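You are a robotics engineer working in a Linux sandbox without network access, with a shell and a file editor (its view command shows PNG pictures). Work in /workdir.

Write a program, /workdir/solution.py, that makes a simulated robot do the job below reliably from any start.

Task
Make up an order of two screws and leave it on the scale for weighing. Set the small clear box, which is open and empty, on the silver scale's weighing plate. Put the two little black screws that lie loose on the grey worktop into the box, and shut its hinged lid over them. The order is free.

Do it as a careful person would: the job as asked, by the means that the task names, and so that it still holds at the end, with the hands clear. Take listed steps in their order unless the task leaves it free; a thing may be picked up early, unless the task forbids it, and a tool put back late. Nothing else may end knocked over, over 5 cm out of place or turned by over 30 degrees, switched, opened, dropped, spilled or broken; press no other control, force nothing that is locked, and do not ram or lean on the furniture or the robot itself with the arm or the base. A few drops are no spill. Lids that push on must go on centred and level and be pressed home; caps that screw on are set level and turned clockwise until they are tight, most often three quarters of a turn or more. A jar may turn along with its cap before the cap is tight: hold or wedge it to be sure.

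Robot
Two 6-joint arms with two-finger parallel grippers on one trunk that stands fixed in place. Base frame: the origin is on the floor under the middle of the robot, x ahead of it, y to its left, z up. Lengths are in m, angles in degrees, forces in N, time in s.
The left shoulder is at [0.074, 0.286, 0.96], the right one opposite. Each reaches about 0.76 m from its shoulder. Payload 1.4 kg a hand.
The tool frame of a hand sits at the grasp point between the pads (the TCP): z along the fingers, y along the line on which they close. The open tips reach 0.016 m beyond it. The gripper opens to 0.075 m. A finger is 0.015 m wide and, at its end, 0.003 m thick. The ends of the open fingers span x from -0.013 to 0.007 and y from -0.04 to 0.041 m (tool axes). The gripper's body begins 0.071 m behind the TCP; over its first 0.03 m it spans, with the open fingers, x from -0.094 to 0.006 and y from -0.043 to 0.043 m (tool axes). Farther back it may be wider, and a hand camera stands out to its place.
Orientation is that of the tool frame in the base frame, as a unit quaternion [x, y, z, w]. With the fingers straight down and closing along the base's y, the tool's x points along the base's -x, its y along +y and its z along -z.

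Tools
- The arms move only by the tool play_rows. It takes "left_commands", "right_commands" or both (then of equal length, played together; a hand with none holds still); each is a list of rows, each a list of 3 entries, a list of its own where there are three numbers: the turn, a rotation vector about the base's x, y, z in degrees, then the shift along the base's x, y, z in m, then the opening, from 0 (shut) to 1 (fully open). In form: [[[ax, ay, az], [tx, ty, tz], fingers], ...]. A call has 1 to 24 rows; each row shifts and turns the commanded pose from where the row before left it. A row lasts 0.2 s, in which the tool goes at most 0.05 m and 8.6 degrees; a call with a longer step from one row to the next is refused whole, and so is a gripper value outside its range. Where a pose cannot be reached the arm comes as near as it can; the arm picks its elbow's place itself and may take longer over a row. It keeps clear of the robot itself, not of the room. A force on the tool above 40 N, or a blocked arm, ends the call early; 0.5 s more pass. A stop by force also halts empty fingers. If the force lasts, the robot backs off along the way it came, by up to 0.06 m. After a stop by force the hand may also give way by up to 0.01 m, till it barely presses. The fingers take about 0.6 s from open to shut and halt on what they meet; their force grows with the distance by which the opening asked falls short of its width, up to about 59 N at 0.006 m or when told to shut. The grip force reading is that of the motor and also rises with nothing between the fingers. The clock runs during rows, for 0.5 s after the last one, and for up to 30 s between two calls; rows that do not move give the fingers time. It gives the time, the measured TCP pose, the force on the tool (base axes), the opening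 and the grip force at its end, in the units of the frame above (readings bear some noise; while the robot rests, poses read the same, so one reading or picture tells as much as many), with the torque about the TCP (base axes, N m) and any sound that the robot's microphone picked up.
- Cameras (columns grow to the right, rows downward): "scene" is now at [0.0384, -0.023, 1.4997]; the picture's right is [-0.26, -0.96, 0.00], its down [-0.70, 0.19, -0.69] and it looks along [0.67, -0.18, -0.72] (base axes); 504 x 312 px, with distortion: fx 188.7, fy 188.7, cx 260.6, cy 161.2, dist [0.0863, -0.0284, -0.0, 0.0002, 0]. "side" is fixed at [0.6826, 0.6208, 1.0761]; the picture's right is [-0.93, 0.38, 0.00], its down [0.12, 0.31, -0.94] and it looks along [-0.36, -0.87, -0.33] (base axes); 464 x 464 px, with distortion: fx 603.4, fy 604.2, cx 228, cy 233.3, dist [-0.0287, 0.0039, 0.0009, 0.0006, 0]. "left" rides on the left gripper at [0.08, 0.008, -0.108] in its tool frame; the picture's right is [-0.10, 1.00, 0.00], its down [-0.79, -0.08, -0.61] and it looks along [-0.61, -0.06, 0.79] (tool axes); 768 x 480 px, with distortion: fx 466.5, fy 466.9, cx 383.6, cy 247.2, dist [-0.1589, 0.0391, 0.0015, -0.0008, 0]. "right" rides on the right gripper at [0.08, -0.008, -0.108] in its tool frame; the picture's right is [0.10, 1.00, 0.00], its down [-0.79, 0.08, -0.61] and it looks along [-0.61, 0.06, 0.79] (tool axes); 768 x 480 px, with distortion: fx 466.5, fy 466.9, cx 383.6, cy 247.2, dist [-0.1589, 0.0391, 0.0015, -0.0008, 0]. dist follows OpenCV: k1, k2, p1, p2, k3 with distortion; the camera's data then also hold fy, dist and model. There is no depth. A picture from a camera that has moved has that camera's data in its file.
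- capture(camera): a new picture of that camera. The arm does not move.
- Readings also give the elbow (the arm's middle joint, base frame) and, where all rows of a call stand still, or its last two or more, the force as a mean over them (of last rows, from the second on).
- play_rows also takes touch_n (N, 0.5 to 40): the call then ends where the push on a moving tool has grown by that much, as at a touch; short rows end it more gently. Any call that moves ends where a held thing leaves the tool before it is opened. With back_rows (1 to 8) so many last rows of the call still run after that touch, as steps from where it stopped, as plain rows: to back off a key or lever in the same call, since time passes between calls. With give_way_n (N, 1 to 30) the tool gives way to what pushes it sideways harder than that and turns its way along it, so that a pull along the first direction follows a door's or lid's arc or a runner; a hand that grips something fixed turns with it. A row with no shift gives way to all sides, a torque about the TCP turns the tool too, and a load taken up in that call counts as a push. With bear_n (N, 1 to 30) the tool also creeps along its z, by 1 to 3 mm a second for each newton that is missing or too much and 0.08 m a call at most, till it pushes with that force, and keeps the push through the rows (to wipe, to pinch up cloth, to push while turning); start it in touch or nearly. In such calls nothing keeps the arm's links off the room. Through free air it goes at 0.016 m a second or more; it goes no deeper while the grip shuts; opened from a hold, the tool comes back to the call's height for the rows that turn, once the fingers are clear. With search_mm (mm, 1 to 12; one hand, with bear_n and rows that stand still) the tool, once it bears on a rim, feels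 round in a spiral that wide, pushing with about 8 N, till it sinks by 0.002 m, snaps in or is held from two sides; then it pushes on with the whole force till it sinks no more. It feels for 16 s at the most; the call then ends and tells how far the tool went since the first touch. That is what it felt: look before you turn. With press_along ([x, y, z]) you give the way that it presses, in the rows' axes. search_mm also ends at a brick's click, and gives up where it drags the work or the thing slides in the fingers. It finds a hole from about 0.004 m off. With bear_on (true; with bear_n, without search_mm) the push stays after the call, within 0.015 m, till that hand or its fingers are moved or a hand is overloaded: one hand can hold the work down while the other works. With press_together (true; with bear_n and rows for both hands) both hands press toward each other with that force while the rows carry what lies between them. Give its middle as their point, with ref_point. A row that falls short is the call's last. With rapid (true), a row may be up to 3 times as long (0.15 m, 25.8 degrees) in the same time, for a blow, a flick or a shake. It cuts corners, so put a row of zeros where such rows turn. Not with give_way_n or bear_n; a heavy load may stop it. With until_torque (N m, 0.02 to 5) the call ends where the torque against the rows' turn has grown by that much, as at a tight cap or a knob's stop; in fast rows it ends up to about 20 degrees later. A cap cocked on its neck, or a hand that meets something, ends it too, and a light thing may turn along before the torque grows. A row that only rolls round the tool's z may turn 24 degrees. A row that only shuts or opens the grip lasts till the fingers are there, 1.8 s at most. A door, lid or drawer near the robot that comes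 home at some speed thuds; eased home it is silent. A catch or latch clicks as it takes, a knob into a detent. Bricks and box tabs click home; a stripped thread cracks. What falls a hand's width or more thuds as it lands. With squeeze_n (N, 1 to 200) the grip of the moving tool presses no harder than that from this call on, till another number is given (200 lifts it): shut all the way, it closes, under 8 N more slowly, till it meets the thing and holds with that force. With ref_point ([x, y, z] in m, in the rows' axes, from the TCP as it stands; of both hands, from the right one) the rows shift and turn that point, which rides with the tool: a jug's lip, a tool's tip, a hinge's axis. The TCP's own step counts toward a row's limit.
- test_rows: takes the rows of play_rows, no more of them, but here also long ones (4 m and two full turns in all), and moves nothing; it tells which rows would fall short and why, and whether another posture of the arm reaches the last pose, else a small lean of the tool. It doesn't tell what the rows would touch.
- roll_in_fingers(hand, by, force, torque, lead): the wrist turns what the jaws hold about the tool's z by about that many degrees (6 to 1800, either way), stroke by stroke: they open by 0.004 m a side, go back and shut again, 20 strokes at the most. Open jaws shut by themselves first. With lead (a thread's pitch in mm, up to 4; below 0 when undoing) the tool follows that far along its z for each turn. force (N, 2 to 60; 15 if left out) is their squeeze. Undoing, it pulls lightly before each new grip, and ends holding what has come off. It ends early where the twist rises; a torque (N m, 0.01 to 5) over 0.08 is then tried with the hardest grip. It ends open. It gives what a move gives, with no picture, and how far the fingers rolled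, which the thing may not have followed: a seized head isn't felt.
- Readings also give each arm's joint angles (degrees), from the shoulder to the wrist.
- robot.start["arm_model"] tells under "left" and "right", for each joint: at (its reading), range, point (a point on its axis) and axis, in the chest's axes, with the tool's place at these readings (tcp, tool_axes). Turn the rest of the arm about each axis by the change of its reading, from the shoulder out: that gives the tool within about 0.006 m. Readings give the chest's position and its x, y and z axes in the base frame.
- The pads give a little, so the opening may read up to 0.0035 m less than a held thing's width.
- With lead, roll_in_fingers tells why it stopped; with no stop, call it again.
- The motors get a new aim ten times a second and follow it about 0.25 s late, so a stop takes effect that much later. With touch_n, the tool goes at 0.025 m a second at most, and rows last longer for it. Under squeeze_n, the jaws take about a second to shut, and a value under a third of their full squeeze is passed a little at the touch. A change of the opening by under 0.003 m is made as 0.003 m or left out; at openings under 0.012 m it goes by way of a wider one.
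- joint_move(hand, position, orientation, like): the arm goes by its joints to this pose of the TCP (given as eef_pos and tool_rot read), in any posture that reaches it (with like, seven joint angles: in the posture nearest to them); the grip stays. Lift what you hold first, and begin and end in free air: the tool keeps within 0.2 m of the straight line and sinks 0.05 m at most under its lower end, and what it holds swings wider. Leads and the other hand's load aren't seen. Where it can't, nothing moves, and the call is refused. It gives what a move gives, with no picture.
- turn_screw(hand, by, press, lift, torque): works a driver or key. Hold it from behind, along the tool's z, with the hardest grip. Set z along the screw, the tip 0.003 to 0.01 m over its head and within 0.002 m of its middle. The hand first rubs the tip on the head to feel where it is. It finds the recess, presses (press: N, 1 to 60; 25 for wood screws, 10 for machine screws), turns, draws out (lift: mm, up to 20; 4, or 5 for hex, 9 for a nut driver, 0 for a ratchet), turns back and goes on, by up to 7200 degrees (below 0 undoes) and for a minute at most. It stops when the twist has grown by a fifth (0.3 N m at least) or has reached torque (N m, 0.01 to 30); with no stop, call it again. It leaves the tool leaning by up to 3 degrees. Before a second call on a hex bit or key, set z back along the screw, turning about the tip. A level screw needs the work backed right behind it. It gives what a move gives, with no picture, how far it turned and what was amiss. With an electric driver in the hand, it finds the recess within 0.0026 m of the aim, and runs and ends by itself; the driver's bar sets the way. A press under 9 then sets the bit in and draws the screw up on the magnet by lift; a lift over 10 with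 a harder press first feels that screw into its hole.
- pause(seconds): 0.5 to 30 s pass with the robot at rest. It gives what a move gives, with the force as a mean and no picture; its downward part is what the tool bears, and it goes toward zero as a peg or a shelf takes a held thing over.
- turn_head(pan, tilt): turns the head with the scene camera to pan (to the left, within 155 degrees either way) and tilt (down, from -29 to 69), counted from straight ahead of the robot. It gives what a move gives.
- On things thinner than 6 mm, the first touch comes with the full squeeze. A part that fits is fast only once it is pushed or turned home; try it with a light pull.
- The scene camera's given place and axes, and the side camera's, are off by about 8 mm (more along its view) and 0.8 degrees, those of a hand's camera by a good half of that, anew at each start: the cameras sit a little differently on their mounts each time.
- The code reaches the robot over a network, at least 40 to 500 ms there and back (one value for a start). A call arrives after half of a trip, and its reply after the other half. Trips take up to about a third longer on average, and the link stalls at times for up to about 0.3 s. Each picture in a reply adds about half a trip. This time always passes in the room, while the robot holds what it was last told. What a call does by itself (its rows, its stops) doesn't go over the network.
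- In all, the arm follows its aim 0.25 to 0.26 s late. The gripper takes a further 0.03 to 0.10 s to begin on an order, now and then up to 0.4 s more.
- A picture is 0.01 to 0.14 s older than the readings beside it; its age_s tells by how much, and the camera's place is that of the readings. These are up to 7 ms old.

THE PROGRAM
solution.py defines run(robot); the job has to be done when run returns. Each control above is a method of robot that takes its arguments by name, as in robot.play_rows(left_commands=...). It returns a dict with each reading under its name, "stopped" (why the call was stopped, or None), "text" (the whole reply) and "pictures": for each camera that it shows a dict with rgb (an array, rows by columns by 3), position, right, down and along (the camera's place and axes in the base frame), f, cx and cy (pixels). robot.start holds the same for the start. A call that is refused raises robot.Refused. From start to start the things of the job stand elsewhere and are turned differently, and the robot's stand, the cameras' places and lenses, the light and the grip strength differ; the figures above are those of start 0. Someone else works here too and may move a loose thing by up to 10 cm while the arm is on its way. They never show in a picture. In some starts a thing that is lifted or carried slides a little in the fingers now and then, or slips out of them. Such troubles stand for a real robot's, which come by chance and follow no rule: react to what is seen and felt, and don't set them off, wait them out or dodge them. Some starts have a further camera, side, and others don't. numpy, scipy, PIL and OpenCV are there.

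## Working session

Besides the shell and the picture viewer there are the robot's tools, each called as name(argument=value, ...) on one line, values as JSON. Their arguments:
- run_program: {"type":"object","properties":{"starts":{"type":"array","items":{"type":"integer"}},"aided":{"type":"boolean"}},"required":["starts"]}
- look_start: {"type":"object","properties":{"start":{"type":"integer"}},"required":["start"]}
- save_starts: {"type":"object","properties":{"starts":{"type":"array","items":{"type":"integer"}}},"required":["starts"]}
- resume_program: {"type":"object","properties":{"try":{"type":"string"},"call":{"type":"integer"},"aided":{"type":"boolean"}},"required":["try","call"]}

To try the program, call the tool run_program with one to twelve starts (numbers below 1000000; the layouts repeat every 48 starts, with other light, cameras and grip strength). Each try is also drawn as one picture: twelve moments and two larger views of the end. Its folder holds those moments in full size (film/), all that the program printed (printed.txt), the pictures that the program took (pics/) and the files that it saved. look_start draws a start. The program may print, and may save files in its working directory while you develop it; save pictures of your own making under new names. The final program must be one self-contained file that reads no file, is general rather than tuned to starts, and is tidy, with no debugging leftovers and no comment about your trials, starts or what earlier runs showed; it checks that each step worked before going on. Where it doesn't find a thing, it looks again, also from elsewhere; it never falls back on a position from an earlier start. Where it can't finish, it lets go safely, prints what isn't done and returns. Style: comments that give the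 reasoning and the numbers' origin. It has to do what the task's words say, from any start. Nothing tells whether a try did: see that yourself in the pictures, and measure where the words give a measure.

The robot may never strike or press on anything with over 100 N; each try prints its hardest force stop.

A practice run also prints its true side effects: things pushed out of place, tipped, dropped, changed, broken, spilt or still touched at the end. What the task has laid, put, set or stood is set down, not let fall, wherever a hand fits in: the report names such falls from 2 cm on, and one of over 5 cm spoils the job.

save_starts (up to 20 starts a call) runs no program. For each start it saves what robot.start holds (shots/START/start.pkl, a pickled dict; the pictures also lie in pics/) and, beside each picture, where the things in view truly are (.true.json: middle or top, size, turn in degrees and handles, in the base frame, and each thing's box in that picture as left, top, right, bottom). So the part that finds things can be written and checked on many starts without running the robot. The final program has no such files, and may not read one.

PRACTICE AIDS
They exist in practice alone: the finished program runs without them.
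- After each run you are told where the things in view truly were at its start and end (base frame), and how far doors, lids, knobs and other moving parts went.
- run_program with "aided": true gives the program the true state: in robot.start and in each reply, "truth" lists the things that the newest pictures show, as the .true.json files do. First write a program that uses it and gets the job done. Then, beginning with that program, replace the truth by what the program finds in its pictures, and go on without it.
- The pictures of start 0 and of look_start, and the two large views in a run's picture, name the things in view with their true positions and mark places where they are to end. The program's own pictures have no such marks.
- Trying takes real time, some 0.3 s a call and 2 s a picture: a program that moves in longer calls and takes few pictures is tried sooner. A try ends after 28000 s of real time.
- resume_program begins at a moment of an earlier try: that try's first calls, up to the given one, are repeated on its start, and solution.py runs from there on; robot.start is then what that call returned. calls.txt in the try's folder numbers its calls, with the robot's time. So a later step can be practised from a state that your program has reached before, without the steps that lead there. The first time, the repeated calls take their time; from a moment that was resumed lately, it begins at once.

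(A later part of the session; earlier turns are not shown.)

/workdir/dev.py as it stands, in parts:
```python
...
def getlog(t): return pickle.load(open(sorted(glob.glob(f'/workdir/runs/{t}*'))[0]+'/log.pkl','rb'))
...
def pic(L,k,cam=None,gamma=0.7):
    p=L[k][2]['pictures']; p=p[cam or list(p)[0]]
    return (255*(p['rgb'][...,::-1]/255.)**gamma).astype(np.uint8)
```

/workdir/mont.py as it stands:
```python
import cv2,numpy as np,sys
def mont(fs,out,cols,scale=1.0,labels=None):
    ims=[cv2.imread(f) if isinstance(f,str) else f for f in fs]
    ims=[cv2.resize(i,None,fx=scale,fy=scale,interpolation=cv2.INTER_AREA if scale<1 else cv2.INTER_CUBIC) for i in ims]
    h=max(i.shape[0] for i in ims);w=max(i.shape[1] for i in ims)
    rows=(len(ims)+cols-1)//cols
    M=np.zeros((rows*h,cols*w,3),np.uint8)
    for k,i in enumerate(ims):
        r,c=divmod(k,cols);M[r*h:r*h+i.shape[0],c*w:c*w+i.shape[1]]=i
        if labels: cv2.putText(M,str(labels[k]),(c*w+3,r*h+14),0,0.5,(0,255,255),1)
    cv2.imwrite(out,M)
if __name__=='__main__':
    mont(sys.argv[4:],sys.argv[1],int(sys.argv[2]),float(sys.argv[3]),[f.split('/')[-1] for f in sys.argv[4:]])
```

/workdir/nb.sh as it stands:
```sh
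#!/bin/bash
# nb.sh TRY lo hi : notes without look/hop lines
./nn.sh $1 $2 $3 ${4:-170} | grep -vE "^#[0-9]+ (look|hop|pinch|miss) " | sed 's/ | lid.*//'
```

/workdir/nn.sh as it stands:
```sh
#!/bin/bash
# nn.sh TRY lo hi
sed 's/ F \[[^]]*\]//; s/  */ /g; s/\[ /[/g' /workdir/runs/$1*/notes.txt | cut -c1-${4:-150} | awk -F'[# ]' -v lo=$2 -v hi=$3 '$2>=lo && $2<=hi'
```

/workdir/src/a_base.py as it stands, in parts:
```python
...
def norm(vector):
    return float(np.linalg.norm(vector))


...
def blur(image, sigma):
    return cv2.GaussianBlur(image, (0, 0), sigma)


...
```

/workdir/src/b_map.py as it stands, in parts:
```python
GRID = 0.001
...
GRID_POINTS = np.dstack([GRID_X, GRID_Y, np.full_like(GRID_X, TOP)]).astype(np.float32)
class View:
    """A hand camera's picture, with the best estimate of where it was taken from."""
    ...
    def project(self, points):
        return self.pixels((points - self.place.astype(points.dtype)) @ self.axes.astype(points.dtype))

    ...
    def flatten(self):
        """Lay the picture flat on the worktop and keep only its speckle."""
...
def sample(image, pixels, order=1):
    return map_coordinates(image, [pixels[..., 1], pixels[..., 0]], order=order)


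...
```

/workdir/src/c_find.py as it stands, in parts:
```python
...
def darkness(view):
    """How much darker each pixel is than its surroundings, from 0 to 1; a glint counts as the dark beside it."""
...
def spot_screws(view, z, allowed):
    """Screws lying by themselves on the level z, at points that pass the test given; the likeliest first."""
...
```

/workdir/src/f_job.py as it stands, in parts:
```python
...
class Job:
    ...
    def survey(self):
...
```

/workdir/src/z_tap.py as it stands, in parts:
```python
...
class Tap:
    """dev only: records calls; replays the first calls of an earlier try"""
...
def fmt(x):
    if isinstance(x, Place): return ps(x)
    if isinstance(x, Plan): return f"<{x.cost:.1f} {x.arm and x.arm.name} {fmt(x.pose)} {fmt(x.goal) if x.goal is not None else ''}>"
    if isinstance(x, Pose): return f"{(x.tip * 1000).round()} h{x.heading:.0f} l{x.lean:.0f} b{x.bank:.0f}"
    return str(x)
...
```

run_program(starts=[29,34,35,36,44,47], aided=true)

```text
start 29: the program ran to its end; ended at 285 s after 171 calls; force stops 0; side effects: none; picture: runs/048_start29/film.png
truly, at the start (base frame, m): clear screw box middle [0.607, -0.065, 0.785], turned 5.0 degrees; kitchen scale pan top [0.578, 0.056, 0.798], turned -90.0 degrees; motor screw middle [0.453, -0.207, 0.783], turned -19.0 degrees; screw box top [0.607, -0.065, 0.784], turned 5.0 degrees; motor screw middle [0.47, 0.215, 0.783], turned -47.0 degrees; screw box lid middle [0.604, -0.033, 0.8], turned to 150.0 degrees (shut 0.0, open 150.0); kitchen scale tare button middle [0.474, 0.001, 0.799], slid to -0.0 (shut 0.0, open 0.002); kitchen scale middle [0.56, 0.056, 0.789], turned -90.0 degrees
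truly, at the end (base frame, m): clear screw box middle [0.567, 0.075, 0.803], turned 31.0 degrees; kitchen scale pan top [0.578, 0.056, 0.798], turned -90.0 degrees; motor screw middle [0.557, 0.071, 0.804], turned 32.0 degrees; screw box top [0.567, 0.075, 0.802], turned 31.0 degrees; motor screw middle [0.581, 0.082, 0.804], turned 23.0 degrees; screw box lid middle [0.567, 0.074, 0.81], turned to -0.0 degrees (shut 0.0, open 150.0); bench brush middle [0.35, 0.59, 0.764], turned -80.0 degrees; kitchen scale tare button middle [0.474, 0.001, 0.799], slid to -0.0 (shut 0.0, open 0.002); cell tester middle [0.5, 0.57, 0.765], turned -99.0 degrees; kitchen scale middle [0.56, 0.056, 0.789], turned -90.0 degrees; steel parts dish middle [0.645, 0.45, 0.767], turned -90.0 degrees; battery tin middle [0.15, 0.67, 0.775], turned -90.0 degrees
truly, parts that move: screw box lid turns from 0 (shut) to 150 (open) degrees: 150 at the start, 0 to 150 on the way, -0 at the end; kitchen scale tare button slides from 0 (shut) to 2 (open) mm: -0 at the start, -0 to -0 on the way, -0 at the end; test button slides from 0 (shut) to 3 (open) mm: -0 at the start, -0 to -0 on the way, -0 at the end; top drawer slides from 0 (shut) to 365 (open) mm: 0 at the start, 0 to 0 on the way, 0 at the end; middle right parts cabinet drawer slides from 0 (shut) to 125 (open) mm: 0 at the start, 0 to 0 on the way, 0 at the end; top right parts cabinet drawer slides from 0 (shut) to 125 (open) mm: 0 at the start, 0 to 0 on the way, 0 at the end; bottom right parts cabinet drawer slides from 0 (shut) to 125 (open) mm: 0 at the start, 0 to 0 on the way, 0 at the end; middle third parts cabinet drawer slides from 0 (shut) to 125 (open) mm: 0 at the start, 0 to 0 on the way, 0 at the end
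#17 the box isn't where it was
aim [-10. -26.   8.] fell [[-4.0, -37.0, 2.0]]
#50 sabotage
#108 the screw isn't gripped as meant
#114 the screw lies otherwise than it seemed
#126 the screw isn't gripped as meant

start 34: the program ran to its end; ended at 1181 s after 505 calls; force stops 0; side effects: screw box tipped; picture: runs/048_start34/film.png
truly, at the start (base frame, m): clear screw box middle [0.551, -0.144, 0.785], turned 35.0 degrees; kitchen scale pan top [0.578, 0.022, 0.798], turned -90.0 degrees; motor screw middle [0.426, -0.166, 0.783], turned 15.0 degrees; screw box top [0.551, -0.144, 0.784], turned 35.0 degrees; motor screw middle [0.625, 0.195, 0.783], turned 84.0 degrees; screw box lid middle [0.533, -0.118, 0.8], turned to 150.0 degrees (shut 0.0, open 150.0); kitchen scale tare button middle [0.474, -0.033, 0.799], slid to -0.0 (shut 0.0, open 0.002); kitchen scale middle [0.56, 0.022, 0.789], turned -90.0 degrees; top drawer middle [0.611, 0.06, 0.668], slid to 0.0 (shut 0.0, open 0.365)
truly, at the end (base frame, m): clear screw box middle [0.566, -0.003, 0.817], turned 30.0 degrees; kitchen scale pan top [0.578, 0.022, 0.798], turned -90.0 degrees; motor screw middle [0.585, 0.009, 0.808], turned 24.0 degrees; screw box top [0.566, -0.004, 0.817], turned 30.0 degrees; motor screw middle [0.587, 0.084, 0.8], turned -172.0 degrees; screw box lid middle [0.554, 0.017, 0.799], turned to 86.7 degrees (shut 0.0, open 150.0); kitchen scale tare button middle [0.474, -0.033, 0.799], slid to -0.0 (shut 0.0, open 0.002); bench brush middle [0.35, 0.64, 0.764], turned -80.0 degrees; cell tester middle [0.5, 0.62, 0.765], turned -99.0 degrees; kitchen scale middle [0.56, 0.022, 0.789], turned -90.0 degrees
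truly, parts that move: screw box lid turns from 0 (shut) to 150 (open) degrees: 150 at the start, 86.6 to 150 on the way, 86.7 at the end; kitchen scale tare button slides from 0 (shut) to 2 (open) mm: -0 at the start, -0 to -0 on the way, -0 at the end; top drawer slides from 0 (shut) to 365 (open) mm: 0 at the start, 0 to 0 on the way, 0 at the end; middle right parts cabinet drawer slides from 0 (shut) to 125 (open) mm: 0 at the start, 0 to 0 on the way, 0 at the end; top right parts cabinet drawer slides from 0 (shut) to 125 (open) mm: 0 at the start, 0 to 0 on the way, 0 at the end; bottom right parts cabinet drawer slides from 0 (shut) to 125 (open) mm: 0 at the start, 0 to 0 on the way, 0 at the end; middle third parts cabinet drawer slides from 0 (shut) to 125 (open) mm: 0 at the start, 0 to 0 on the way, 0 at the end; top third parts cabinet drawer slides from 0 (shut) to 125 (open) mm: 0 at the start, 0 to 0 on the way, 0 at the end
#31 the screw lies otherwise than it seemed
aim [40. 30.  8.] fell [[51.0, 36.0, 5.0]]
#51 sabotage
#55 the screw lies otherwise than it seemed
#59 the screw lies otherwise than it seemed
#110 the screw isn't gripped as meant
#121 the screw isn't gripped as meant
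#137 the screw isn't gripped as meant
#153 the screw isn't gripped as meant
#170 the screw isn't gripped as meant
#189 the screw isn't gripped as meant
#206 the screw isn't gripped as meant
#233 the screw isn't gripped as meant
#264 the screw isn't gripped as meant
#286 the screw isn't gripped as meant
#309 the screw isn't gripped as meant
#327 the screw isn't gripped as meant
#345 the screw isn't gripped as meant
#363 the screw isn't gripped as meant
#379 the screw isn't gripped as meant
#394 the screw isn't gripped as meant
#414 the screw isn't gripped as meant
#433 the box isn't where it was
#449 the box isn't where it was
STUCK the box wasn't found ['set the box on the scale', 'put both screws in', 'shut the lid']

start 35: the program ran to its end; ended at 256 s after 147 calls; force stops 0; side effects: none; picture: runs/048_start35/film.png
truly, at the start (base frame, m): clear screw box middle [0.503, -0.247, 0.785], turned 167.0 degrees; kitchen scale pan top [0.526, -0.04, 0.798], turned -90.0 degrees; motor screw middle [0.54, -0.148, 0.783], turned 94.0 degrees; screw box top [0.503, -0.247, 0.784], turned 167.0 degrees; motor screw middle [0.486, 0.117, 0.783], turned -124.0 degrees; screw box lid middle [0.495, -0.279, 0.8], turned to 150.0 degrees (shut 0.0, open 150.0); kitchen scale tare button middle [0.422, -0.095, 0.799], slid to -0.0 (shut 0.0, open 0.002); kitchen scale middle [0.508, -0.04, 0.789], turned -90.0 degrees
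truly, at the end (base frame, m): clear screw box middle [0.499, -0.068, 0.803], turned 166.0 degrees; kitchen scale pan top [0.526, -0.04, 0.798], turned -90.0 degrees; motor screw middle [0.507, -0.069, 0.805], turned 121.0 degrees; screw box top [0.499, -0.068, 0.802], turned 166.0 degrees; motor screw middle [0.486, -0.07, 0.804], turned 177.0 degrees; screw box lid middle [0.499, -0.068, 0.81], turned to 0.0 degrees (shut 0.0, open 150.0); kitchen scale tare button middle [0.422, -0.095, 0.799], slid to -0.0 (shut 0.0, open 0.002); bench brush middle [0.35, 0.54, 0.764], turned -80.0 degrees; kitchen scale middle [0.508, -0.04, 0.789], turned -90.0 degrees; steel parts dish middle [0.645, 0.4, 0.767], turned -90.0 degrees; battery pack middle [0.495, 0.62, 0.764], turned 13.0 degrees
truly, parts that move: screw box lid turns from 0 (shut) to 150 (open) degrees: 150 at the start, 0 to 150 on the way, 0 at the end; kitchen scale tare button slides from 0 (shut) to 2 (open) mm: -0 at the start, -0 to -0 on the way, -0 at the end; top drawer slides from 0 (shut) to 365 (open) mm: 0 at the start, 0 to 0 on the way, 0 at the end; middle right parts cabinet drawer slides from 0 (shut) to 125 (open) mm: 0 at the start, 0 to 0 on the way, 0 at the end; top right parts cabinet drawer slides from 0 (shut) to 125 (open) mm: 0 at the start, 0 to 0 on the way, 0 at the end; bottom right parts cabinet drawer slides from 0 (shut) to 125 (open) mm: 0 at the start, 0 to 0 on the way, 0 at the end; middle third parts cabinet drawer slides from 0 (shut) to 125 (open) mm: 0 at the start, 0 to 0 on the way, 0 at the end; top third parts cabinet drawer slides from 0 (shut) to 125 (open) mm: 0 at the start, 0 to 0 on the way, 0 at the end
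aim [-40.  30.   8.] fell [[-43.0, 30.0, 3.0]]
#43 sabotage

start 36: the program ran to its end; ended at 306 s after 161 calls; force stops 0; side effects: none; picture: runs/048_start36/film.png
truly, at the start (base frame, m): clear screw box middle [0.634, -0.176, 0.785], turned -5.0 degrees; kitchen scale pan top [0.612, 0.01, 0.798], turned -90.0 degrees; motor screw middle [0.497, -0.123, 0.783], turned -104.0 degrees; screw box top [0.634, -0.176, 0.784], turned -5.0 degrees; screw box lid middle [0.637, -0.144, 0.8], turned to 150.0 degrees (shut 0.0, open 150.0); kitchen scale tare button middle [0.508, -0.045, 0.799], slid to -0.0 (shut 0.0, open 0.002); kitchen scale middle [0.594, 0.01, 0.789], turned -90.0 degrees
truly, at the end (base frame, m): clear screw box middle [0.583, 0.046, 0.803], turned 2.0 degrees; kitchen scale pan top [0.612, 0.01, 0.798], turned -90.0 degrees; motor screw middle [0.572, 0.042, 0.804], turned -62.0 degrees; screw box top [0.583, 0.046, 0.802], turned 2.0 degrees; motor screw middle [0.588, 0.048, 0.805], turned 138.0 degrees; screw box lid middle [0.583, 0.046, 0.81], turned to -0.0 degrees (shut 0.0, open 150.0); kitchen scale tare button middle [0.508, -0.045, 0.799], slid to -0.0 (shut 0.0, open 0.002); test button middle [0.513, 0.543, 0.771], slid to -0.0 (shut 0.0, open 0.003); cell tester middle [0.5, 0.57, 0.765], turned -99.0 degrees; steel parts dish middle [0.645, 0.45, 0.767], turned -90.0 degrees; aa battery middle [0.594, 0.55, 0.757], turned -70.0 degrees
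truly, parts that move: screw box lid turns from 0 (shut) to 150 (open) degrees: 150 at the start, 0 to 150 on the way, -0 at the end; kitchen scale tare button slides from 0 (shut) to 2 (open) mm: -0 at the start, -0 to -0 on the way, -0 at the end; test button slides from 0 (shut) to 3 (open) mm: -0 at the start, -0 to -0 on the way, -0 at the end; top drawer slides from 0 (shut) to 365 (open) mm: 0 at the start, 0 to 0 on the way, 0 at the end; middle right parts cabinet drawer slides from 0 (shut) to 125 (open) mm: 0 at the start, 0 to 0 on the way, 0 at the end; top right parts cabinet drawer slides from 0 (shut) to 125 (open) mm: 0 at the start, 0 to 0 on the way, 0 at the end; bottom right parts cabinet drawer slides from 0 (shut) to 125 (open) mm: 0 at the start, 0 to 0 on the way, 0 at the end; middle third parts cabinet drawer slides from 0 (shut) to 125 (open) mm: 0 at the start, 0 to 0 on the way, 0 at the end
aim [40.  0.  8.] fell [[49.0, -3.0, 3.0]]
#47 sabotage

start 44: the program ran to its end; ended at 326 s after 154 calls; force stops 0; side effects: none; picture: runs/048_start44/film.png
truly, at the start (base frame, m): clear screw box middle [0.42, -0.14, 0.785], turned 140.0 degrees; kitchen scale pan top [0.534, 0.01, 0.798], turned -90.0 degrees; motor screw middle [0.339, -0.236, 0.783], turned 168.0 degrees; screw box top [0.42, -0.14, 0.784], turned 140.0 degrees; motor screw middle [0.503, 0.212, 0.783], turned -134.0 degrees; screw box lid middle [0.399, -0.165, 0.8], turned to 150.0 degrees (shut 0.0, open 150.0); kitchen scale tare button middle [0.43, -0.045, 0.799], slid to -0.0 (shut 0.0, open 0.002); kitchen scale middle [0.516, 0.01, 0.789], turned -90.0 degrees; top drawer middle [0.511, 0.01, 0.668], slid to 0.0 (shut 0.0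, open 0.365); top right parts cabinet drawer middle [0.715, -0.136, 1.015], slid to 0.0 (shut 0.0, open 0.125); middle right parts cabinet drawer middle [0.715, -0.136, 0.917], slid to 0.0 (shut 0.0, open 0.125); motor screw middle [0.688, 0.155, 0.892], turned -70.0 degrees; top second parts cabinet drawer middle [0.715, 0.058, 1.015], slid to 0.0 (shut 0.0, open 0.125)
truly, at the end (base frame, m): clear screw box middle [0.552, 0.012, 0.803], turned -178.0 degrees; kitchen scale pan top [0.534, 0.01, 0.798], turned -90.0 degrees; motor screw middle [0.339, -0.236, 0.783], turned 168.0 degrees; screw box top [0.552, 0.012, 0.802], turned -178.0 degrees; motor screw middle [0.541, 0.01, 0.805], turned -44.0 degrees; screw box lid middle [0.553, -0.021, 0.818], turned to 150.0 degrees (shut 0.0, open 150.0); kitchen scale tare button middle [0.43, -0.045, 0.799], slid to -0.0 (shut 0.0, open 0.002); bench brush middle [0.25, 0.59, 0.764], turned -80.0 degrees; cell tester middle [0.4, 0.57, 0.765], turned -99.0 degrees; steel parts dish middle [0.545, 0.45, 0.767], turned -90.0 degrees; aa battery middle [0.494, 0.55, 0.757], turned -70.0 degrees; kitchen scale middle [0.516, 0.01, 0.789], turned -90.0 degrees; battery pack middle [0.395, 0.67, 0.764], turned 13.0 degrees; aa battery middle [0.5, 0.616, 0.757], turned -18.0 degrees; motor screw middle [0.688, 0.155, 0.892], turned -70.0 degrees; top right parts cabinet drawer middle [0.715, -0.136, 1.015], slid to 0.0 (shut 0.0, open 0.125)
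truly, parts that move: screw box lid turns from 0 (shut) to 150 (open) degrees: 150 at the start, 150 to 150 on the way, 150 at the end; kitchen scale tare button slides from 0 (shut) to 2 (open) mm: -0 at the start, -0 to -0 on the way, -0 at the end; top drawer slides from 0 (shut) to 365 (open) mm: 0 at the start, 0 to 0 on the way, 0 at the end; top right parts cabinet drawer slides from 0 (shut) to 125 (open) mm: 0 at the start, 0 to 0 on the way, 0 at the end; middle right parts cabinet drawer slides from 0 (shut) to 125 (open) mm: 0 at the start, 0 to 0 on the way, 0 at the end; top second parts cabinet drawer slides from 0 (shut) to 125 (open) mm: 0 at the start, 0 to 0 on the way, 0 at the end; bottom right parts cabinet drawer slides from 0 (shut) to 125 (open) mm: 0 at the start, 0 to 0 on the way, 0 at the end; top third parts cabinet drawer slides from 0 (shut) to 125 (open) mm: 0 at the start, 0 to 0 on the way, 0 at the end
aim [ 0. 60.  8.] fell [[3.0, 68.0, 2.0]]
#46 sabotage
#54 the screw isn't where it was
STUCK a screw wasn't found ['put both screws in', 'shut the lid']

start 47: the program ran to its end; ended at 238 s after 163 calls; force stops 0; side effects: none; picture: runs/048_start47/film.png
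truly, at the start (base frame, m): clear screw box middle [0.457, -0.151, 0.785], turned -174.0 degrees; kitchen scale pan top [0.478, 0.113, 0.798], turned -90.0 degrees; motor screw middle [0.328, -0.082, 0.783], turned 85.0 degrees; screw box top [0.457, -0.151, 0.784], turned -174.0 degrees; motor screw middle [0.402, 0.217, 0.783], turned -40.0 degrees; screw box lid middle [0.46, -0.183, 0.8], turned to 150.0 degrees (shut 0.0, open 150.0); kitchen scale tare button middle [0.374, 0.058, 0.799], slid to -0.0 (shut 0.0, open 0.002); kitchen scale middle [0.46, 0.113, 0.789], turned -90.0 degrees; top drawer middle [0.511, 0.06, 0.668], slid to 0.0 (shut 0.0, open 0.365); top third parts cabinet drawer middle [0.715, 0.011, 1.015], slid to 0.0 (shut 0.0, open 0.125); top second parts cabinet drawer middle [0.715, 0.108, 1.015], slid to 0.0 (shut 0.0, open 0.125); middle third parts cabinet drawer middle [0.715, 0.011, 0.917], slid to 0.0 (shut 0.0, open 0.125)
truly, at the end (base frame, m): clear screw box middle [0.461, 0.118, 0.803], turned 154.0 degrees; kitchen scale pan top [0.478, 0.113, 0.798], turned -90.0 degrees; motor screw middle [0.469, 0.111, 0.804], turned 111.0 degrees; screw box top [0.461, 0.118, 0.802], turned 154.0 degrees; motor screw middle [0.452, 0.125, 0.805], turned -116.0 degrees; screw box lid middle [0.462, 0.119, 0.81], turned to 0.0 degrees (shut 0.0, open 150.0); kitchen scale tare button middle [0.374, 0.058, 0.799], slid to -0.0 (shut 0.0, open 0.002); kitchen scale middle [0.46, 0.113, 0.789], turned -90.0 degrees; cell tester middle [0.4, 0.62, 0.765], turned -99.0 degrees; bench brush middle [0.25, 0.64, 0.764], turned -80.0 degrees; top left parts cabinet drawer middle [0.715, 0.205, 1.015], slid to 0.0 (shut 0.0, open 0.125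); middle left parts cabinet drawer middle [0.715, 0.205, 0.917], slid to 0.0 (shut 0.0, open 0.125); top drawer middle [0.511, 0.06, 0.668], slid to 0.0 (shut 0.0, open 0.365); small servo middle [0.697, 0.203, 0.806], turned -80.0 degrees
truly, parts that move: screw box lid turns from 0 (shut) to 150 (open) degrees: 150 at the start, 0 to 150 on the way, 0 at the end; kitchen scale tare button slides from 0 (shut) to 2 (open) mm: -0 at the start, -0 to -0 on the way, -0 at the end; top drawer slides from 0 (shut) to 365 (open) mm: 0 at the start, 0 to 0 on the way, 0 at the end; top third parts cabinet drawer slides from 0 (shut) to 125 (open) mm: 0 at the start, 0 to 0 on the way, 0 at the end; top second parts cabinet drawer slides from 0 (shut) to 125 (open) mm: 0 at the start, 0 to 0 on the way, 0 at the end; middle third parts cabinet drawer slides from 0 (shut) to 125 (open) mm: 0 at the start, 0 to 0 on the way, 0 at the end; top left parts cabinet drawer slides from 0 (shut) to 125 (open) mm: 0 at the start, 0 to 0 on the way, 0 at the end; top right parts cabinet drawer slides from 0 (shut) to 125 (open) mm: 0 at the start, 0 to 0 on the way, 0 at the end
#17 the box isn't where it was
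aim [-40.   0.   8.] fell [[-43.0, -1.0, 3.0]]
#52 sabotage
#63 the box isn't where it was
```

```bash
cd /workdir && ./nb.sh 048_start44 0 60 200 | head -40; python3 - <<'EOF'
exec(open('/workdir/dev.py').read())
L=getlog('048_start44'); ims=[];ks=[]
for k,(n,kw,r) in enumerate(L):
    if n!='capture': continue
    for t in r.get('truth') or []:
        if t['name']=='motor screw' and abs(t['centre'][0]-0.339)<0.002: ks.append(k); print(k,kw,{a:b for a,b in t.items() if a not in('name','centre','size')})
mont([pic(L,k) for k in ks[:6]],'/workdir/v/a.png',3,0.6,ks[:6])
EOF
```

```text
#7 tips 0.84 
#14 tips 0.86 
#15 spot_box (0.4079,-0.1515,138.0; 0.69) 
#15 [566, 302, 742, 694, 311, 829] scale (0.5088,-0.0034,-1.4; 0.65) cab (0.6370,-0.0222,-1.3; 0.00) box (0.4079,-0.1515,138.0; 0.69) scr (0.5012,0.1979,-135.0; 0.96) 
#15 stand (0.5268,-0.0038,165.0; 0.00) carry <0.3 left [417. -137. 786.] h-42 l28 b0 0.0018> 
#17 box (0.4084,-0.1517,137.9; 0.70) 150.0 
#20 box (0.4084,-0.1516,137.8; 0.72) 150.0 
#21 down [-0.3 -1.6 -0.2] gap 0.0204 0.0 
#22 shut [0.9 -2.1 -0.6] gap 0.0017 57.1 
#25 over pan [-2.3 0.3 16.8] gap 0.0017 57.0 
#26 down [-0.2 -1.1 0.1] gap 0.0017 57.1 
#30 box (0.5257,-0.0033,165.2; 0.59) 150.0 
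#30 screw (0.5012,0.1979,-135.0; 0.96) <1.5 left [497. 202. 780.] h-45 l5 b0 True> <1.5 left [497. 202. 780.] h-45 l5 b0 True> local [75. -188.3 -18. ] 
#32 seen (0.5005,0.1983,-140.0; 0.87) 
#36 shut [-1.6 0.6 1.5] gap 0.0099 43.0 
#46 SETBACK sabotage box [0.533, 0.013, 0.803] y167 t0 | scr [0.339, -0.236, 0.783] y168 | scr [0.515, -0.053, 0.8] y0
#52 inside 
#52 screw (0.5052,-0.0677,-10.0; 0.95) <3.6 right [505. -69. 798.] h80 l34 b0 True> <2.4 right [505. -70. 798.] h80 l20 b0 True> local [3.5 67.5 0. ] 
#54 seen None 
#54 SETBACK the screw isn't where it was box [0.533, 0.013, 0.803] y167 t0 | scr [0.339, -0.236, 0.783] y168 | scr [0.482, 0.0, 0.8] y-24
#57 inside 
#57 screw (0.4734,-0.0140,-30.0; 0.96) <10.1 right [468. -11. 798.] h-20 l28 b0 False> <1.8 right [471. -18. 798.] h60 l12 b0 True> local [47.9 23.6 0. ] 
#57 stand (0.5408,-0.0042,-180.0; 0.00) carry <0.4 left [527. 13. 804.] h-15 l28 b0 0.0018> 
#60 box (0.5241,-0.0006,165.3; 0.55) 150.0 
#60 inside 
3 {'camera': 'right'} {'yaw': 168.0, 'tilt': 0, 'foot_top_z': [0.78, 0.786]}
5 {'camera': 'right'} {'yaw': 168.0, 'tilt': 0, 'foot_top_z': [0.78, 0.786]}
7 {'camera': 'right'} {'yaw': 168.0, 'tilt': 0, 'foot_top_z': [0.78, 0.786]}
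10 {'camera': 'left'} {'yaw': 168.0, 'tilt': 0, 'foot_top_z': [0.78, 0.786]}
12 {'camera': 'left'} {'yaw': 168.0, 'tilt': 0, 'foot_top_z': [0.78, 0.786]}
14 {'camera': 'left'} {'yaw': 168.0, 'tilt': 0, 'foot_top_z': [0.78, 0.786]}
17 {'camera': 'left'} {'yaw': 168.0, 'tilt': 0, 'foot_top_z': [0.78, 0.786]}
20 {'camera': 'left'} {'yaw': 168.0, 'tilt': 0, 'foot_top_z': [0.78, 0.786]}
25 {'camera': 'left'} {'yaw': 168.0, 'tilt': 0, 'foot_top_z': [0.78, 0.786]}
30 {'camera': 'left'} {'yaw': 168.0, 'tilt': 0, 'foot_top_z': [0.78, 0.786]}
32 {'camera': 'left'} {'yaw': 168.0, 'tilt': 0, 'foot_top_z': [0.78, 0.786]}
35 {'camera': 'left'} {'yaw': 168.0, 'tilt': 0, 'foot_top_z': [0.78, 0.786]}
46 {'camera': 'left'} {'yaw': 168.0, 'tilt': 0, 'foot_top_z': [0.78, 0.786]}
52 {'camera': 'right'} {'yaw': 168.0, 'tilt': 0, 'foot_top_z': [0.78, 0.786]}
54 {'camera': 'right'} {'yaw': 168.0, 'tilt': 0, 'foot_top_z': [0.78, 0.786]}
57 {'camera': 'right'} {'yaw': 168.0, 'tilt': 0, 'foot_top_z': [0.78, 0.786]}
60 {'camera': 'left'} {'yaw': 168.0, 'tilt': 0, 'foot_top_z': [0.78, 0.786]}
62 {'camera': 'left'} {'yaw': 168.0, 'tilt': 0, 'foot_top_z': [0.78, 0.786]}
67 {'camera': 'left'} {'yaw': 168.0, 'tilt': 0, 'foot_top_z': [0.78, 0.786]}
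72 {'camera': 'left'} {'yaw': 168.0, 'tilt': 0, 'foot_top_z': [0.78, 0.786]}
75 {'camera': 'right'} {'yaw': 168.0, 'tilt': 0, 'foot_top_z': [0.78, 0.786]}
79 {'camera': 'right'} {'yaw': 168.0, 'tilt': 0, 'foot_top_z': [0.78, 0.786]}
83 {'camera': 'right'} {'yaw': 168.0, 'tilt': 0, 'foot_top_z': [0.78, 0.786]}
92 {'camera': 'right'} {'yaw': 168.0, 'tilt': 0, 'foot_top_z': [0.78, 0.786]}
95 {'camera': 'left'} {'yaw': 168.0, 'tilt': 0, 'foot_top_z': [0.78, 0.786]}
99 {'camera': 'right'} {'yaw': 168.0, 'tilt': 0, 'foot_top_z': [0.78, 0.786]}
104 {'camera': 'left'} {'yaw': 168.0, 'tilt': 0, 'foot_top_z': [0.78, 0.786]}
108 {'camera': 'right'} {'yaw': 168.0, 'tilt': 0, 'foot_top_z': [0.78, 0.786]}
111 {'camera': 'left'} {'yaw': 168.0, 'tilt': 0, 'foot_top_z': [0.78, 0.786]}
113 {'camera': 'left'} {'yaw': 168.0, 'tilt': 0, 'foot_top_z': [0.78, 0.786]}
116 {'camera': 'right'} {'yaw': 168.0, 'tilt': 0, 'foot_top_z': [0.78, 0.786]}
118 {'camera': 'right'} {'yaw': 168.0, 'tilt': 0, 'foot_top_z': [0.78, 0.786]}
121 {'camera': 'left'} {'yaw': 168.0, 'tilt': 0, 'foot_top_z': [0.78, 0.786]}
124 {'camera': 'right'} {'yaw': 168.0, 'tilt': 0, 'foot_top_z': [0.78, 0.786]}
127 {'camera': 'left'} {'yaw': 168.0, 'tilt': 0, 'foot_top_z': [0.78, 0.786]}
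129 {'camera': 'left'} {'yaw': 168.0, 'tilt': 0, 'foot_top_z': [0.78, 0.786]}
132 {'camera': 'right'} {'yaw': 168.0, 'tilt': 0, 'foot_top_z': [0.78, 0.786]}
135 {'camera': 'left'} {'yaw': 168.0, 'tilt': 0, 'foot_top_z': [0.78, 0.786]}
138 {'camera': 'right'} {'yaw': 168.0, 'tilt': 0, 'foot_top_z': [0.78, 0.786]}
140 {'camera': 'right'} {'yaw': 168.0, 'tilt': 0, 'foot_top_z': [0.78, 0.786]}
143 {'camera': 'left'} {'yaw': 168.0, 'tilt': 0, 'foot_top_z': [0.78, 0.786]}
146 {'camera': 'right'} {'yaw': 168.0, 'tilt': 0, 'foot_top_z': [0.78, 0.786]}
148 {'camera': 'right'} {'yaw': 168.0, 'tilt': 0, 'foot_top_z': [0.78, 0.786]}
151 {'camera': 'left'} {'yaw': 168.0, 'tilt': 0, 'foot_top_z': [0.78, 0.786]}
153 {'camera': 'left'} {'yaw': 168.0, 'tilt': 0, 'foot_top_z': [0.78, 0.786]}
```

View /workdir/v/a.png

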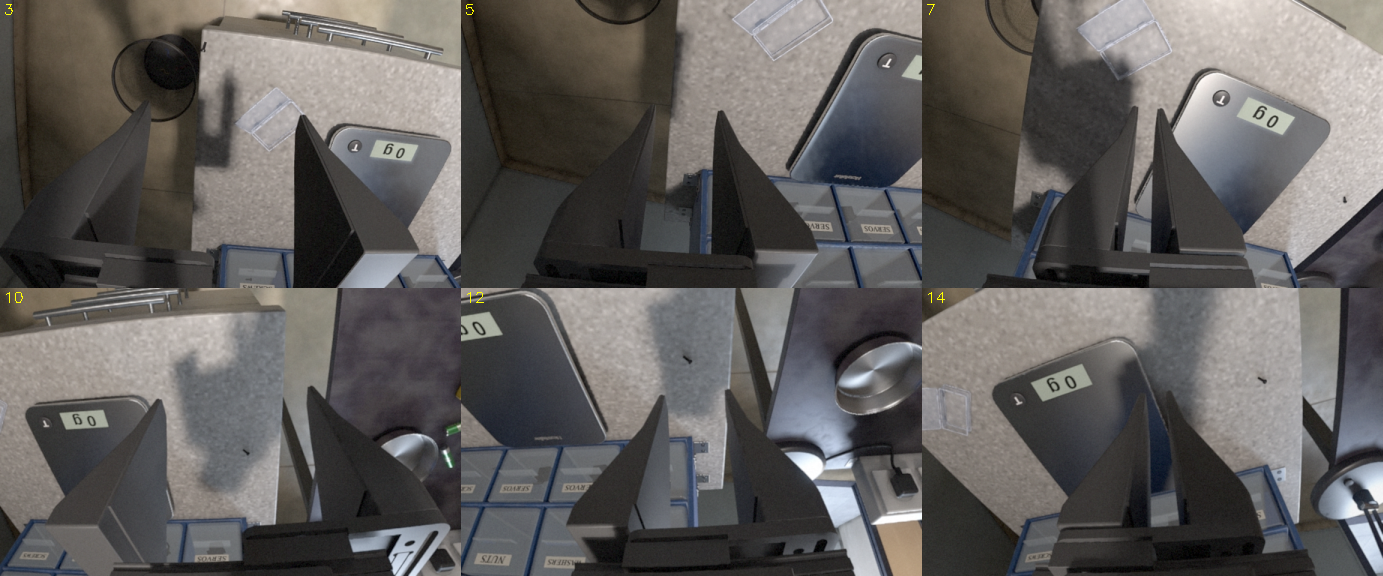

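```bash
cd /workdir && cat src/b_map.py
```

```text
GRID = 0.001
GRID_X, GRID_Y = np.meshgrid(np.arange(0.24, 0.82, GRID), np.arange(-0.38, 0.40, GRID))
GRID_POINTS = np.dstack([GRID_X, GRID_Y, np.full_like(GRID_X, TOP)]).astype(np.float32)


class View:
    """A hand camera's picture, with the best estimate of where it was taken from."""

    def __init__(self, picture, calibration, gap, loaded=False):
        self.rgb, self.calibration, self.gap, self.loaded = picture["rgb"], calibration, gap, loaded
        self.focal = picture["f"]
        self.matrix = np.array([[picture["f"], 0, picture["cx"]],
                                [0, picture.get("fy", picture["f"]), picture["cy"]], [0, 0, 1.0]])
        self.distortion = np.array(picture.get("dist", [0] * 5), float)
        place, axes = camera_pose(picture)
        tool = axes @ calibration.given_axes.T
        self.joints = calibration.kinematics.inverse(place - tool @ calibration.given_place, tool)
        self.moments = calibration.kinematics.weight_moments(self.joints)
        self.place, self.axes = self.predicted(calibration.errors)
        self.grey = np.log(self.rgb.astype(np.float32).mean(2) + 8)
        self.mask_hand(8)
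        self.matches = 0

    def predicted(self, errors):
        """The camera's pose by the arm's calibration alone."""
        tcp, tool = self.calibration.kinematics.forward(self.joints + self.calibration.slack(self.moments, errors))
        place, axes = self.calibration.mount(errors)
        return tcp + tool @ place, tool @ axes

    def pixels(self, seen):
        """Pixels of points given in the camera's axes."""
        depth = np.maximum(seen[..., 2], 1e-4)
        x, y = np.clip(seen[..., 0] / depth, -1.4, 1.4), np.clip(seen[..., 1] / depth, -1.4, 1.4)
        k1, k2, p1, p2, k3 = self.distortion.tolist()
        (fx, _, cx), (_, fy, cy), _ = self.matrix.tolist()
        r = x * x + y * y
        gain = 1 + r * (k1 + r * (k2 + r * k3))
        return np.stack([fx * (x * gain + 2 * p1 * x * y + p2 * (r + 2 * x * x)) + cx,
                         fy * (y * gain + p1 * (r + 2 * y * y) + 2 * p2 * x * y) + cy], -1)

    def project(self, points):
        return self.pixels((points - self.place.astype(points.dtype)) @ self.axes.astype(points.dtype))

    def back_project(self, pixels, height):
        flat = cv2.undistortPointsIter(np.asarray(pixels, float).reshape(-1, 1, 2), self.matrix, self.distortion,
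                                       None, None, (cv2.TERM_CRITERIA_COUNT, 20, 0))[:, 0]
        return hit_plane(self.place, self.axes, np.c_[flat, np.ones(len(flat))], height)

    def mask_hand(self, margin):
        """Mark the pixels that the fingers and the gripper's body leave free."""
        place, axes = self.calibration.mount()
        tip = [(x, y, z) for x, y, z in FINGER[1:7]]
        root = [(0.006, 0, -0.008), (0.006, 0.0067, -0.008), (0.008, 0.027, -0.048), (0.008, 0.027, -0.066),
                (0.008, 0, -0.066), (-0.0157, 0, 0.005), (-0.08, 0, -0.06), (-0.08, 0.027, -0.06)]
        parts = [(np.array(part) + [0, self.gap / 2, 0]) * [1, side, 1] for part in (tip, root) for side in (-1, 1)]
        parts.append(np.array([(x, y, z) for x in (0.008, -0.05) for y in (-0.065, 0.065) for z in (-0.056, -0.09)]))
        free = np.ones(self.grey.shape, np.uint8)
        for part in parts:
            cv2.fillConvexPoly(free, cv2.convexHull(self.pixels((part - place) @ axes).astype(np.int32)), 0)
        self.free = cv2.erode(free, disc(margin))

    def flatten(self):
        """Lay the picture flat on the worktop and keep only its speckle."""
        pixels = self.project(GRID_POINTS)
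        distance = np.linalg.norm(GRID_POINTS - self.place.astype(np.float32), axis=2)
        pixel_size = distance / np.float32(self.focal)
        self.seen = cv2.remap(self.free, pixels, None, cv2.INTER_NEAREST) > 0
        self.seen &= pixel_size * distance / (self.place[2] - TOP) < 3 * GRID
        near = np.clip(2 - pixel_size / (0.3 * GRID), 0, 1)
        fine, coarse = (cv2.remap(blur(self.grey, s), pixels, None, cv2.INTER_LINEAR) for s in (0.7, 2.0))
        weight = self.seen.astype(np.float32)
        flat = (fine + (coarse - fine) * near) * weight
        band = (blur(flat, 0.7) / (blur(weight, 0.7) + 1e-6) - blur(flat, 2.5) / (blur(weight, 2.5) + 1e-6)) * weight
        self.speckle = band / (np.sqrt(blur(band * band, 4)) + np.float32(0.005))
        energy = np.sqrt(blur(band * band, 4))
        self.worktop = self.seen & (energy > 0.008) & (energy < 0.05)
        self.flattened_from = self.place.copy(), self.axes.copy()

    def rays_of(self, cells):
        points = np.c_[GRID_X[0, 0] + cells[:, 0] * GRID, GRID_Y[0, 0] + cells[:, 1] * GRID, np.full(len(cells), TOP)]
        seen = (points - self.flattened_from[0]) @ self.flattened_from[1]
        return seen / seen[:, 2:]


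def hit_plane(place, axes, rays, height):
    directions = rays @ axes.T
    return place + directions * ((height - place[2]) / np.minimum(directions[:, 2], -1e-3))[:, None]


def sample(image, pixels, order=1):
    return map_coordinates(image, [pixels[..., 1], pixels[..., 0]], order=order)


def climb(score, start, steps):
    """The nearest maximum of a score, and its value."""
    start, steps = np.asarray(start, float), np.asarray(steps, float)
    simplex = np.r_[np.zeros((1, len(start))), np.eye(len(start))]
    best = minimize(lambda x: -score(start + x * steps), simplex[0], method="Nelder-Mead",
                    options=dict(initial_simplex=simplex, xatol=0.05, fatol=1e-3))
    return start + best.x * steps, -best.fun


def measure_fingertips(views):
    """Fit the fingers' outline to one hand's pictures: that gives the camera's true seat."""
    calibration = views[0].calibration
    share = np.linspace(0.12, 0.88, 5)[:, None, None]
    points = (FINGER[:-1] + share * np.diff(FINGER, axis=0)).reshape(-1, 3)
    along = np.tile(np.diff(FINGER, axis=0), (len(share), 1)) * 0.01
    edges = []
    for view in views:
        smooth = blur(view.grey, 1.0)
        slopes = cv2.Sobel(smooth, -1, 1, 0) / 8, cv2.Sobel(smooth, -1, 0, 1) / 8
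        for side in (-1, 1):
            outline = (points + [0, view.gap / 2, 0]) * [1, side, 1]
            seen = (outline - calibration.given_place) @ calibration.given_axes
            step = view.pixels(seen + (along * [side, 1, side]) @ calibration.given_axes) - view.pixels(seen)
            outward = np.c_[-step[:, 1], step[:, 0]] / np.linalg.norm(step, axis=1)[:, None]
            edges.append((view, seen, outward, slopes))

    def score(shift, order=1):
        total = 0
        for view, seen, outward, slopes in edges:
            pixels = view.pixels(seen + shift[..., None, :])
            rise = sample(slopes[0], pixels, order) * outward[:, 0] + sample(slopes[1], pixels, order) * outward[:, 1]
            total = total + np.tanh(np.maximum(rise, -0.5 * rise) / 0.06).mean(-1)
        return total / len(edges)

    across = np.arange(-16, 16.1, 0.7)
    shifts = np.stack(np.meshgrid(across, across, np.arange(-15, 15.1, 3)), -1).reshape(-1, 3) * 1e-3
    shift, quality = climb(score, shifts[np.argmax(score(shifts, 0))], [3e-4, 3e-4, 1e-3])
    calibration.tip_seen = (TIP - calibration.given_place) @ calibration.given_axes + shift
    return quality


def match_speckle(a, b, reach):
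    """Rays of both views to the same worktop spots, searched within reach cells."""
    half, pitch = 12, 14
    inside = cv2.erode(a.seen.astype(np.uint8), np.ones((2 * half + 1,) * 2, np.uint8), borderValue=0) > 0
    pad = reach + half
    other = cv2.copyMakeBorder(b.speckle, pad, pad, pad, pad, cv2.BORDER_CONSTANT)
    pairs = []
    for i, j in np.argwhere((inside & b.seen)[::pitch, ::pitch]) * pitch:
        patch = a.speckle[i - half:i + half + 1, j - half:j + half + 1]
        likeness = cv2.matchTemplate(other[i:i + 2 * pad + 1, j:j + 2 * pad + 1], patch, cv2.TM_CCOEFF_NORMED)
        _, peak, _, (u, v) = cv2.minMaxLoc(likeness)
        if peak < 0.45 or min(u, v) < 1 or max(u, v) > 2 * reach - 1:
            continue
        row, column = likeness[v, u - 1:u + 2].copy(), likeness[v - 1:v + 2, u].copy()
        likeness[max(v - 3, 0):v + 4, max(u - 3, 0):u + 4] = 0
        if likeness.max() < 0.8 * peak:
            du, dv = ((s[2] - s[0]) / (2 * (2 * s[1] - s[0] - s[2]) + 1e-6) for s in (row, column))
            pairs.append([j, i, j + u - reach + du, i + v - reach + dv])
    if len(pairs) < 8:
        return None
    pairs = np.array(pairs)
    _, agree = cv2.findHomography(pairs[:, :2], pairs[:, 2:], cv2.RANSAC, 1.0)
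    pairs = pairs[agree[:, 0] > 0]
    return (a.rays_of(pairs[:, :2]), b.rays_of(pairs[:, 2:])) if len(pairs) >= 8 else None


class WorktopMap:
    """Ties all pictures together by the worktop's speckle, and calibrates both arms with them."""

    def __init__(self, calibrations):
        self.calibrations, self.views, self.links = calibrations, [], []

    def begin(self, views):
        self.views = list(views)
        for reach in (45, 8):
            for view in views:
                view.flatten()
            self.links = []
            for k, view in enumerate(views):
                self.link(view, views[:k], reach, len(views))
            self.adjust(views)
        for view in views:
            view.flatten()

    def add(self, view):
        known = [v for v in self.views if v.matches >= 60 and norm(v.place - view.place) > 0.05]
        self.views.append(view)
        for reach in (20, 6):
            self.links = [link for link in self.links if link[0] is not view]
            view.flatten()
            self.link(view, known, reach, 3)
            self.adjust([view])
        view.flatten()

    def link(self, view, others, reach, most):
        view.matches = 0
        for other in sorted(others, key=lambda v: -np.count_nonzero(v.seen & view.seen))[:most]:
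            rays = match_speckle(view, other, reach)
            if rays:
                self.links.append((view, other, *rays))
                view.matches += len(rays[0])
                other.matches += len(rays[0])

    def adjust(self, views):
        """Gauss-Newton over these views' poses and both arms' calibration."""
        size = len(Calibration.SPREAD)
        slots = {c: np.arange(size) + size * k for k, c in enumerate(self.calibrations)}
        slots.update({v: np.arange(6) + size * len(self.calibrations) + 6 * k for k, v in enumerate(views)})
        count = size * len(self.calibrations) + 6 * len(views)
        unit = np.array([0.001] * 3 + [0.2] * 3)

        def nudged(view, step):
            step = step * unit
            return view.place + step[:3], turn(step[3:]) @ view.axes

        def accumulate(residual, owners, sizes, softness):
            """Add one group of residuals, with numeric derivatives and outliers weighed down."""
            zero = np.zeros(sum(sizes))
            value = residual(*np.split(zero, sizes[:1]))
            active = np.concatenate([np.full(n, o in slots) for o, n in zip(owners, sizes)])
            index = np.concatenate([slots[o] for o in owners if o in slots])
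            slope = np.array([residual(*np.split(step * 0.01, sizes[:1])) - value
                              for step in np.eye(len(zero))[active]]) / 0.01
            weight = 1 / np.sqrt(1 + (value / softness) ** 2)
            normal[np.ix_(index, index)] += (slope * weight) @ slope.T
            gradient[index] += (slope * weight) @ value

        for _ in range(12):
            normal, gradient = np.zeros((count, count)), np.zeros(count)
            for calibration in self.calibrations:
                normal[slots[calibration], slots[calibration]] += 1
                gradient[slots[calibration]] += calibration.errors / calibration.SPREAD
            for view in self.views:
                def off_model(errors, step):
                    place, axes = nudged(view, step)
                    expected = view.predicted(view.calibration.errors + errors * Calibration.SPREAD)
                    off = np.r_[(place - expected[0]) / 0.0005, turn_of(axes @ expected[1].T) / 0.2]
                    return off / (5 if view.loaded else 1)
                if view.matches or view in slots:
                    accumulate(off_model, (view.calibration, view), (size, 6), 3.0)
            for a, b, rays_a, rays_b in self.links:
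                def mismatch(step_a, step_b):
                    pose_a, pose_b = nudged(a, step_a), nudged(b, step_b)
                    in_b = (hit_plane(*pose_a, rays_a, TOP) - pose_b[0]) @ pose_b[1]
                    in_a = (hit_plane(*pose_b, rays_b, TOP) - pose_a[0]) @ pose_a[1]
                    return np.r_[in_b / in_b[:, 2:] - rays_b, in_a / in_a[:, 2:] - rays_a][:, :2].ravel() * a.focal / 1.5
                if a in slots or b in slots:
                    accumulate(mismatch, (a, b), (6, 6), 0.7)
            change = -np.linalg.solve(normal, gradient)
            for calibration in self.calibrations:
                calibration.errors += change[slots[calibration]] * calibration.SPREAD
            for view in views:
                view.place, view.axes = nudged(view, change[slots[view]])
            if np.abs(change).max() < 0.05:
                break
```

```bash
cd /workdir && cat t23.py; cat t25.py | head -50
```

```text
exec(open('/workdir/dev.py').read())
# replay a try, keep the views by call number
def views_of(t,upto):
    L=getlog(t); tap=Tap(None,L,len(L)-1); tap.loud=False
    job=Job(tap); V={}
    old=job.map.add
    def add(v):
        old(v); V[len(tap.log)-1]=v
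        if len(tap.log)-1>=upto: raise EOFError
    job.map.add=add
    try: job.work()
    except EOFError: pass
    return job,V
if __name__=='__main__':
  job,V=views_of(sys.argv[1],int(sys.argv[2]))
  for v in V.values(): v.speckle=None
  pickle.dump((job.room,V),open(f'/tmp/V_{sys.argv[1]}.pkl','wb'))
# screw detector on the cached views: true hits by score, false hits
exec(open('/workdir/mkviews.py').read().split("if __name__")[0])
import sys
if len(sys.argv)>1: exec(open(sys.argv[1]).read())
hit=[];false=[];missed=[]
for e in load():
    v=e['view']; room=Room(); room.scale=e['scale']; room.cabinet=e['cab']
    sp=cv2.blur(v.worktop.astype(np.float32),(50,50))
    bb=lambda p:(block_distance(e['box'].to_local(p)[:,:2],0,BOX_HALF)>0.001) if e['box'] else np.ones(len(p),bool)
    ok=lambda p:(sample(sp,(p[:,:2]-GRID_POINTS[0,0,:2])/GRID)>0.2)&(room.before_cabinet(p)>0)&~hidden_by_scale(v,room.scale,p,0.)&bb(p)
    S=spot_screws(v,TOP,ok)
    for s in S:
        d=min([norm(s.point[:2]-t.point[:2]) for t in e['scr']]+[1])
        if d<0.008: hit.append((s.score,d))
        elif not any(t.point[2]>0.784 and norm(v.project(t.point)-v.project(s.point))<25 for t in e['scr']): false.append((round(s.score,2),e['t'],e['k'],s.point[:2].round(3)))
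    for t in e['scr']:
        px=v.project(t.point+[0,0,0.002]).round().astype(int)
        if t.point[2]<0.783 and ok(t.point[None])[0] and 20<px[0]<748 and 20<px[1]<460 and v.free[px[1]-10:px[1]+10,px[0]-10:px[0]+10].all() and not any(norm(s.point-t.point)<0.008 for s in S): missed.append((e['t'],e['k']))
h=np.array(hit); print('hits',len(h),'pct',np.percentile(h[:,0],[1,5,10,25,50]),'sure',(h[:,0]>0.87).sum(),'err',np.percentile(h[:,1]*1000,[50,90]))
print('missed',len(missed),missed[:20]); print('false',len(false),sorted(false,key=lambda f:-f[0])[:12])
```

```bash
cd /workdir && cat > t30.py <<'EOF'
exec(open('/workdir/dev.py').read())
t=sys.argv[1]; P=np.array([*map(float,sys.argv[2:5])])
L=getlog(t); tap=Tap(None,L,len(L)-1); tap.loud=False
job=Job(tap); job.survey(); cal={a.name:a for a in job.arms}
V={}
ks=[k for k,e in enumerate(L) if e[0]=='capture']
for k,v in zip(ks,job.map.views): V[k]=v
for k in ks[6:]:
    h=L[k][1]['camera']; v=View(L[k][2]['pictures'][h],cal[h].calibration,L[k-1][2].get(h+'_finger_gap',0.012)); V[k]=v
ims=[];kk=[]
for k,v in V.items():
    px=v.project(P).round().astype(int)
    if 10<px[0]<758 and 10<px[1]<470 and v.free[px[1],px[0]] and (P-v.place)@v.axes[:,2]>0:
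        S=spot_screws(v,P[2]-0.003,lambda p:np.linalg.norm(p-P,axis=1)<0.02)
        v.flatten(); sp=cv2.blur(v.worktop.astype(np.float32),(50,50))
        print(k,px,round(norm(P-v.place),2),[fmt(s) for s in S],'speck',sample(sp,((P[:2]-GRID_POINTS[0,0,:2])/GRID)[None]))
        d=darkness(v)
        a=cv2.resize(cv2.getRectSubPix(pic(L,k),(80,80),tuple(px.astype(float))),None,fx=3,fy=3,interpolation=cv2.INTER_CUBIC)
        b=cv2.resize(cv2.getRectSubPix((d*255).astype(np.uint8),(80,80),tuple(px.astype(float))),None,fx=3,fy=3,interpolation=cv2.INTER_CUBIC)
        ims.append(np.vstack([a,np.dstack([b]*3)]));kk.append(k)
mont(ims[:6],'/workdir/v/a.png',6,1.0,kk[:6])
EOF
python3 t30.py 048_start44 0.329 -0.249 0.783
```

```text
3 [334  86] 0.31 [] speck [0.2]
17 [ 66 176] 0.23 ['(0.3244,-0.2549,160.0; 0.72)'] speck [0.48]
20 [ 35 186] 0.22 ['(0.3268,-0.2556,155.0; 0.74)'] speck [0.37]
121 [180 220] 0.37 [] speck [0.57]
129 [ 26 294] 0.46 [] speck [0.5]
```

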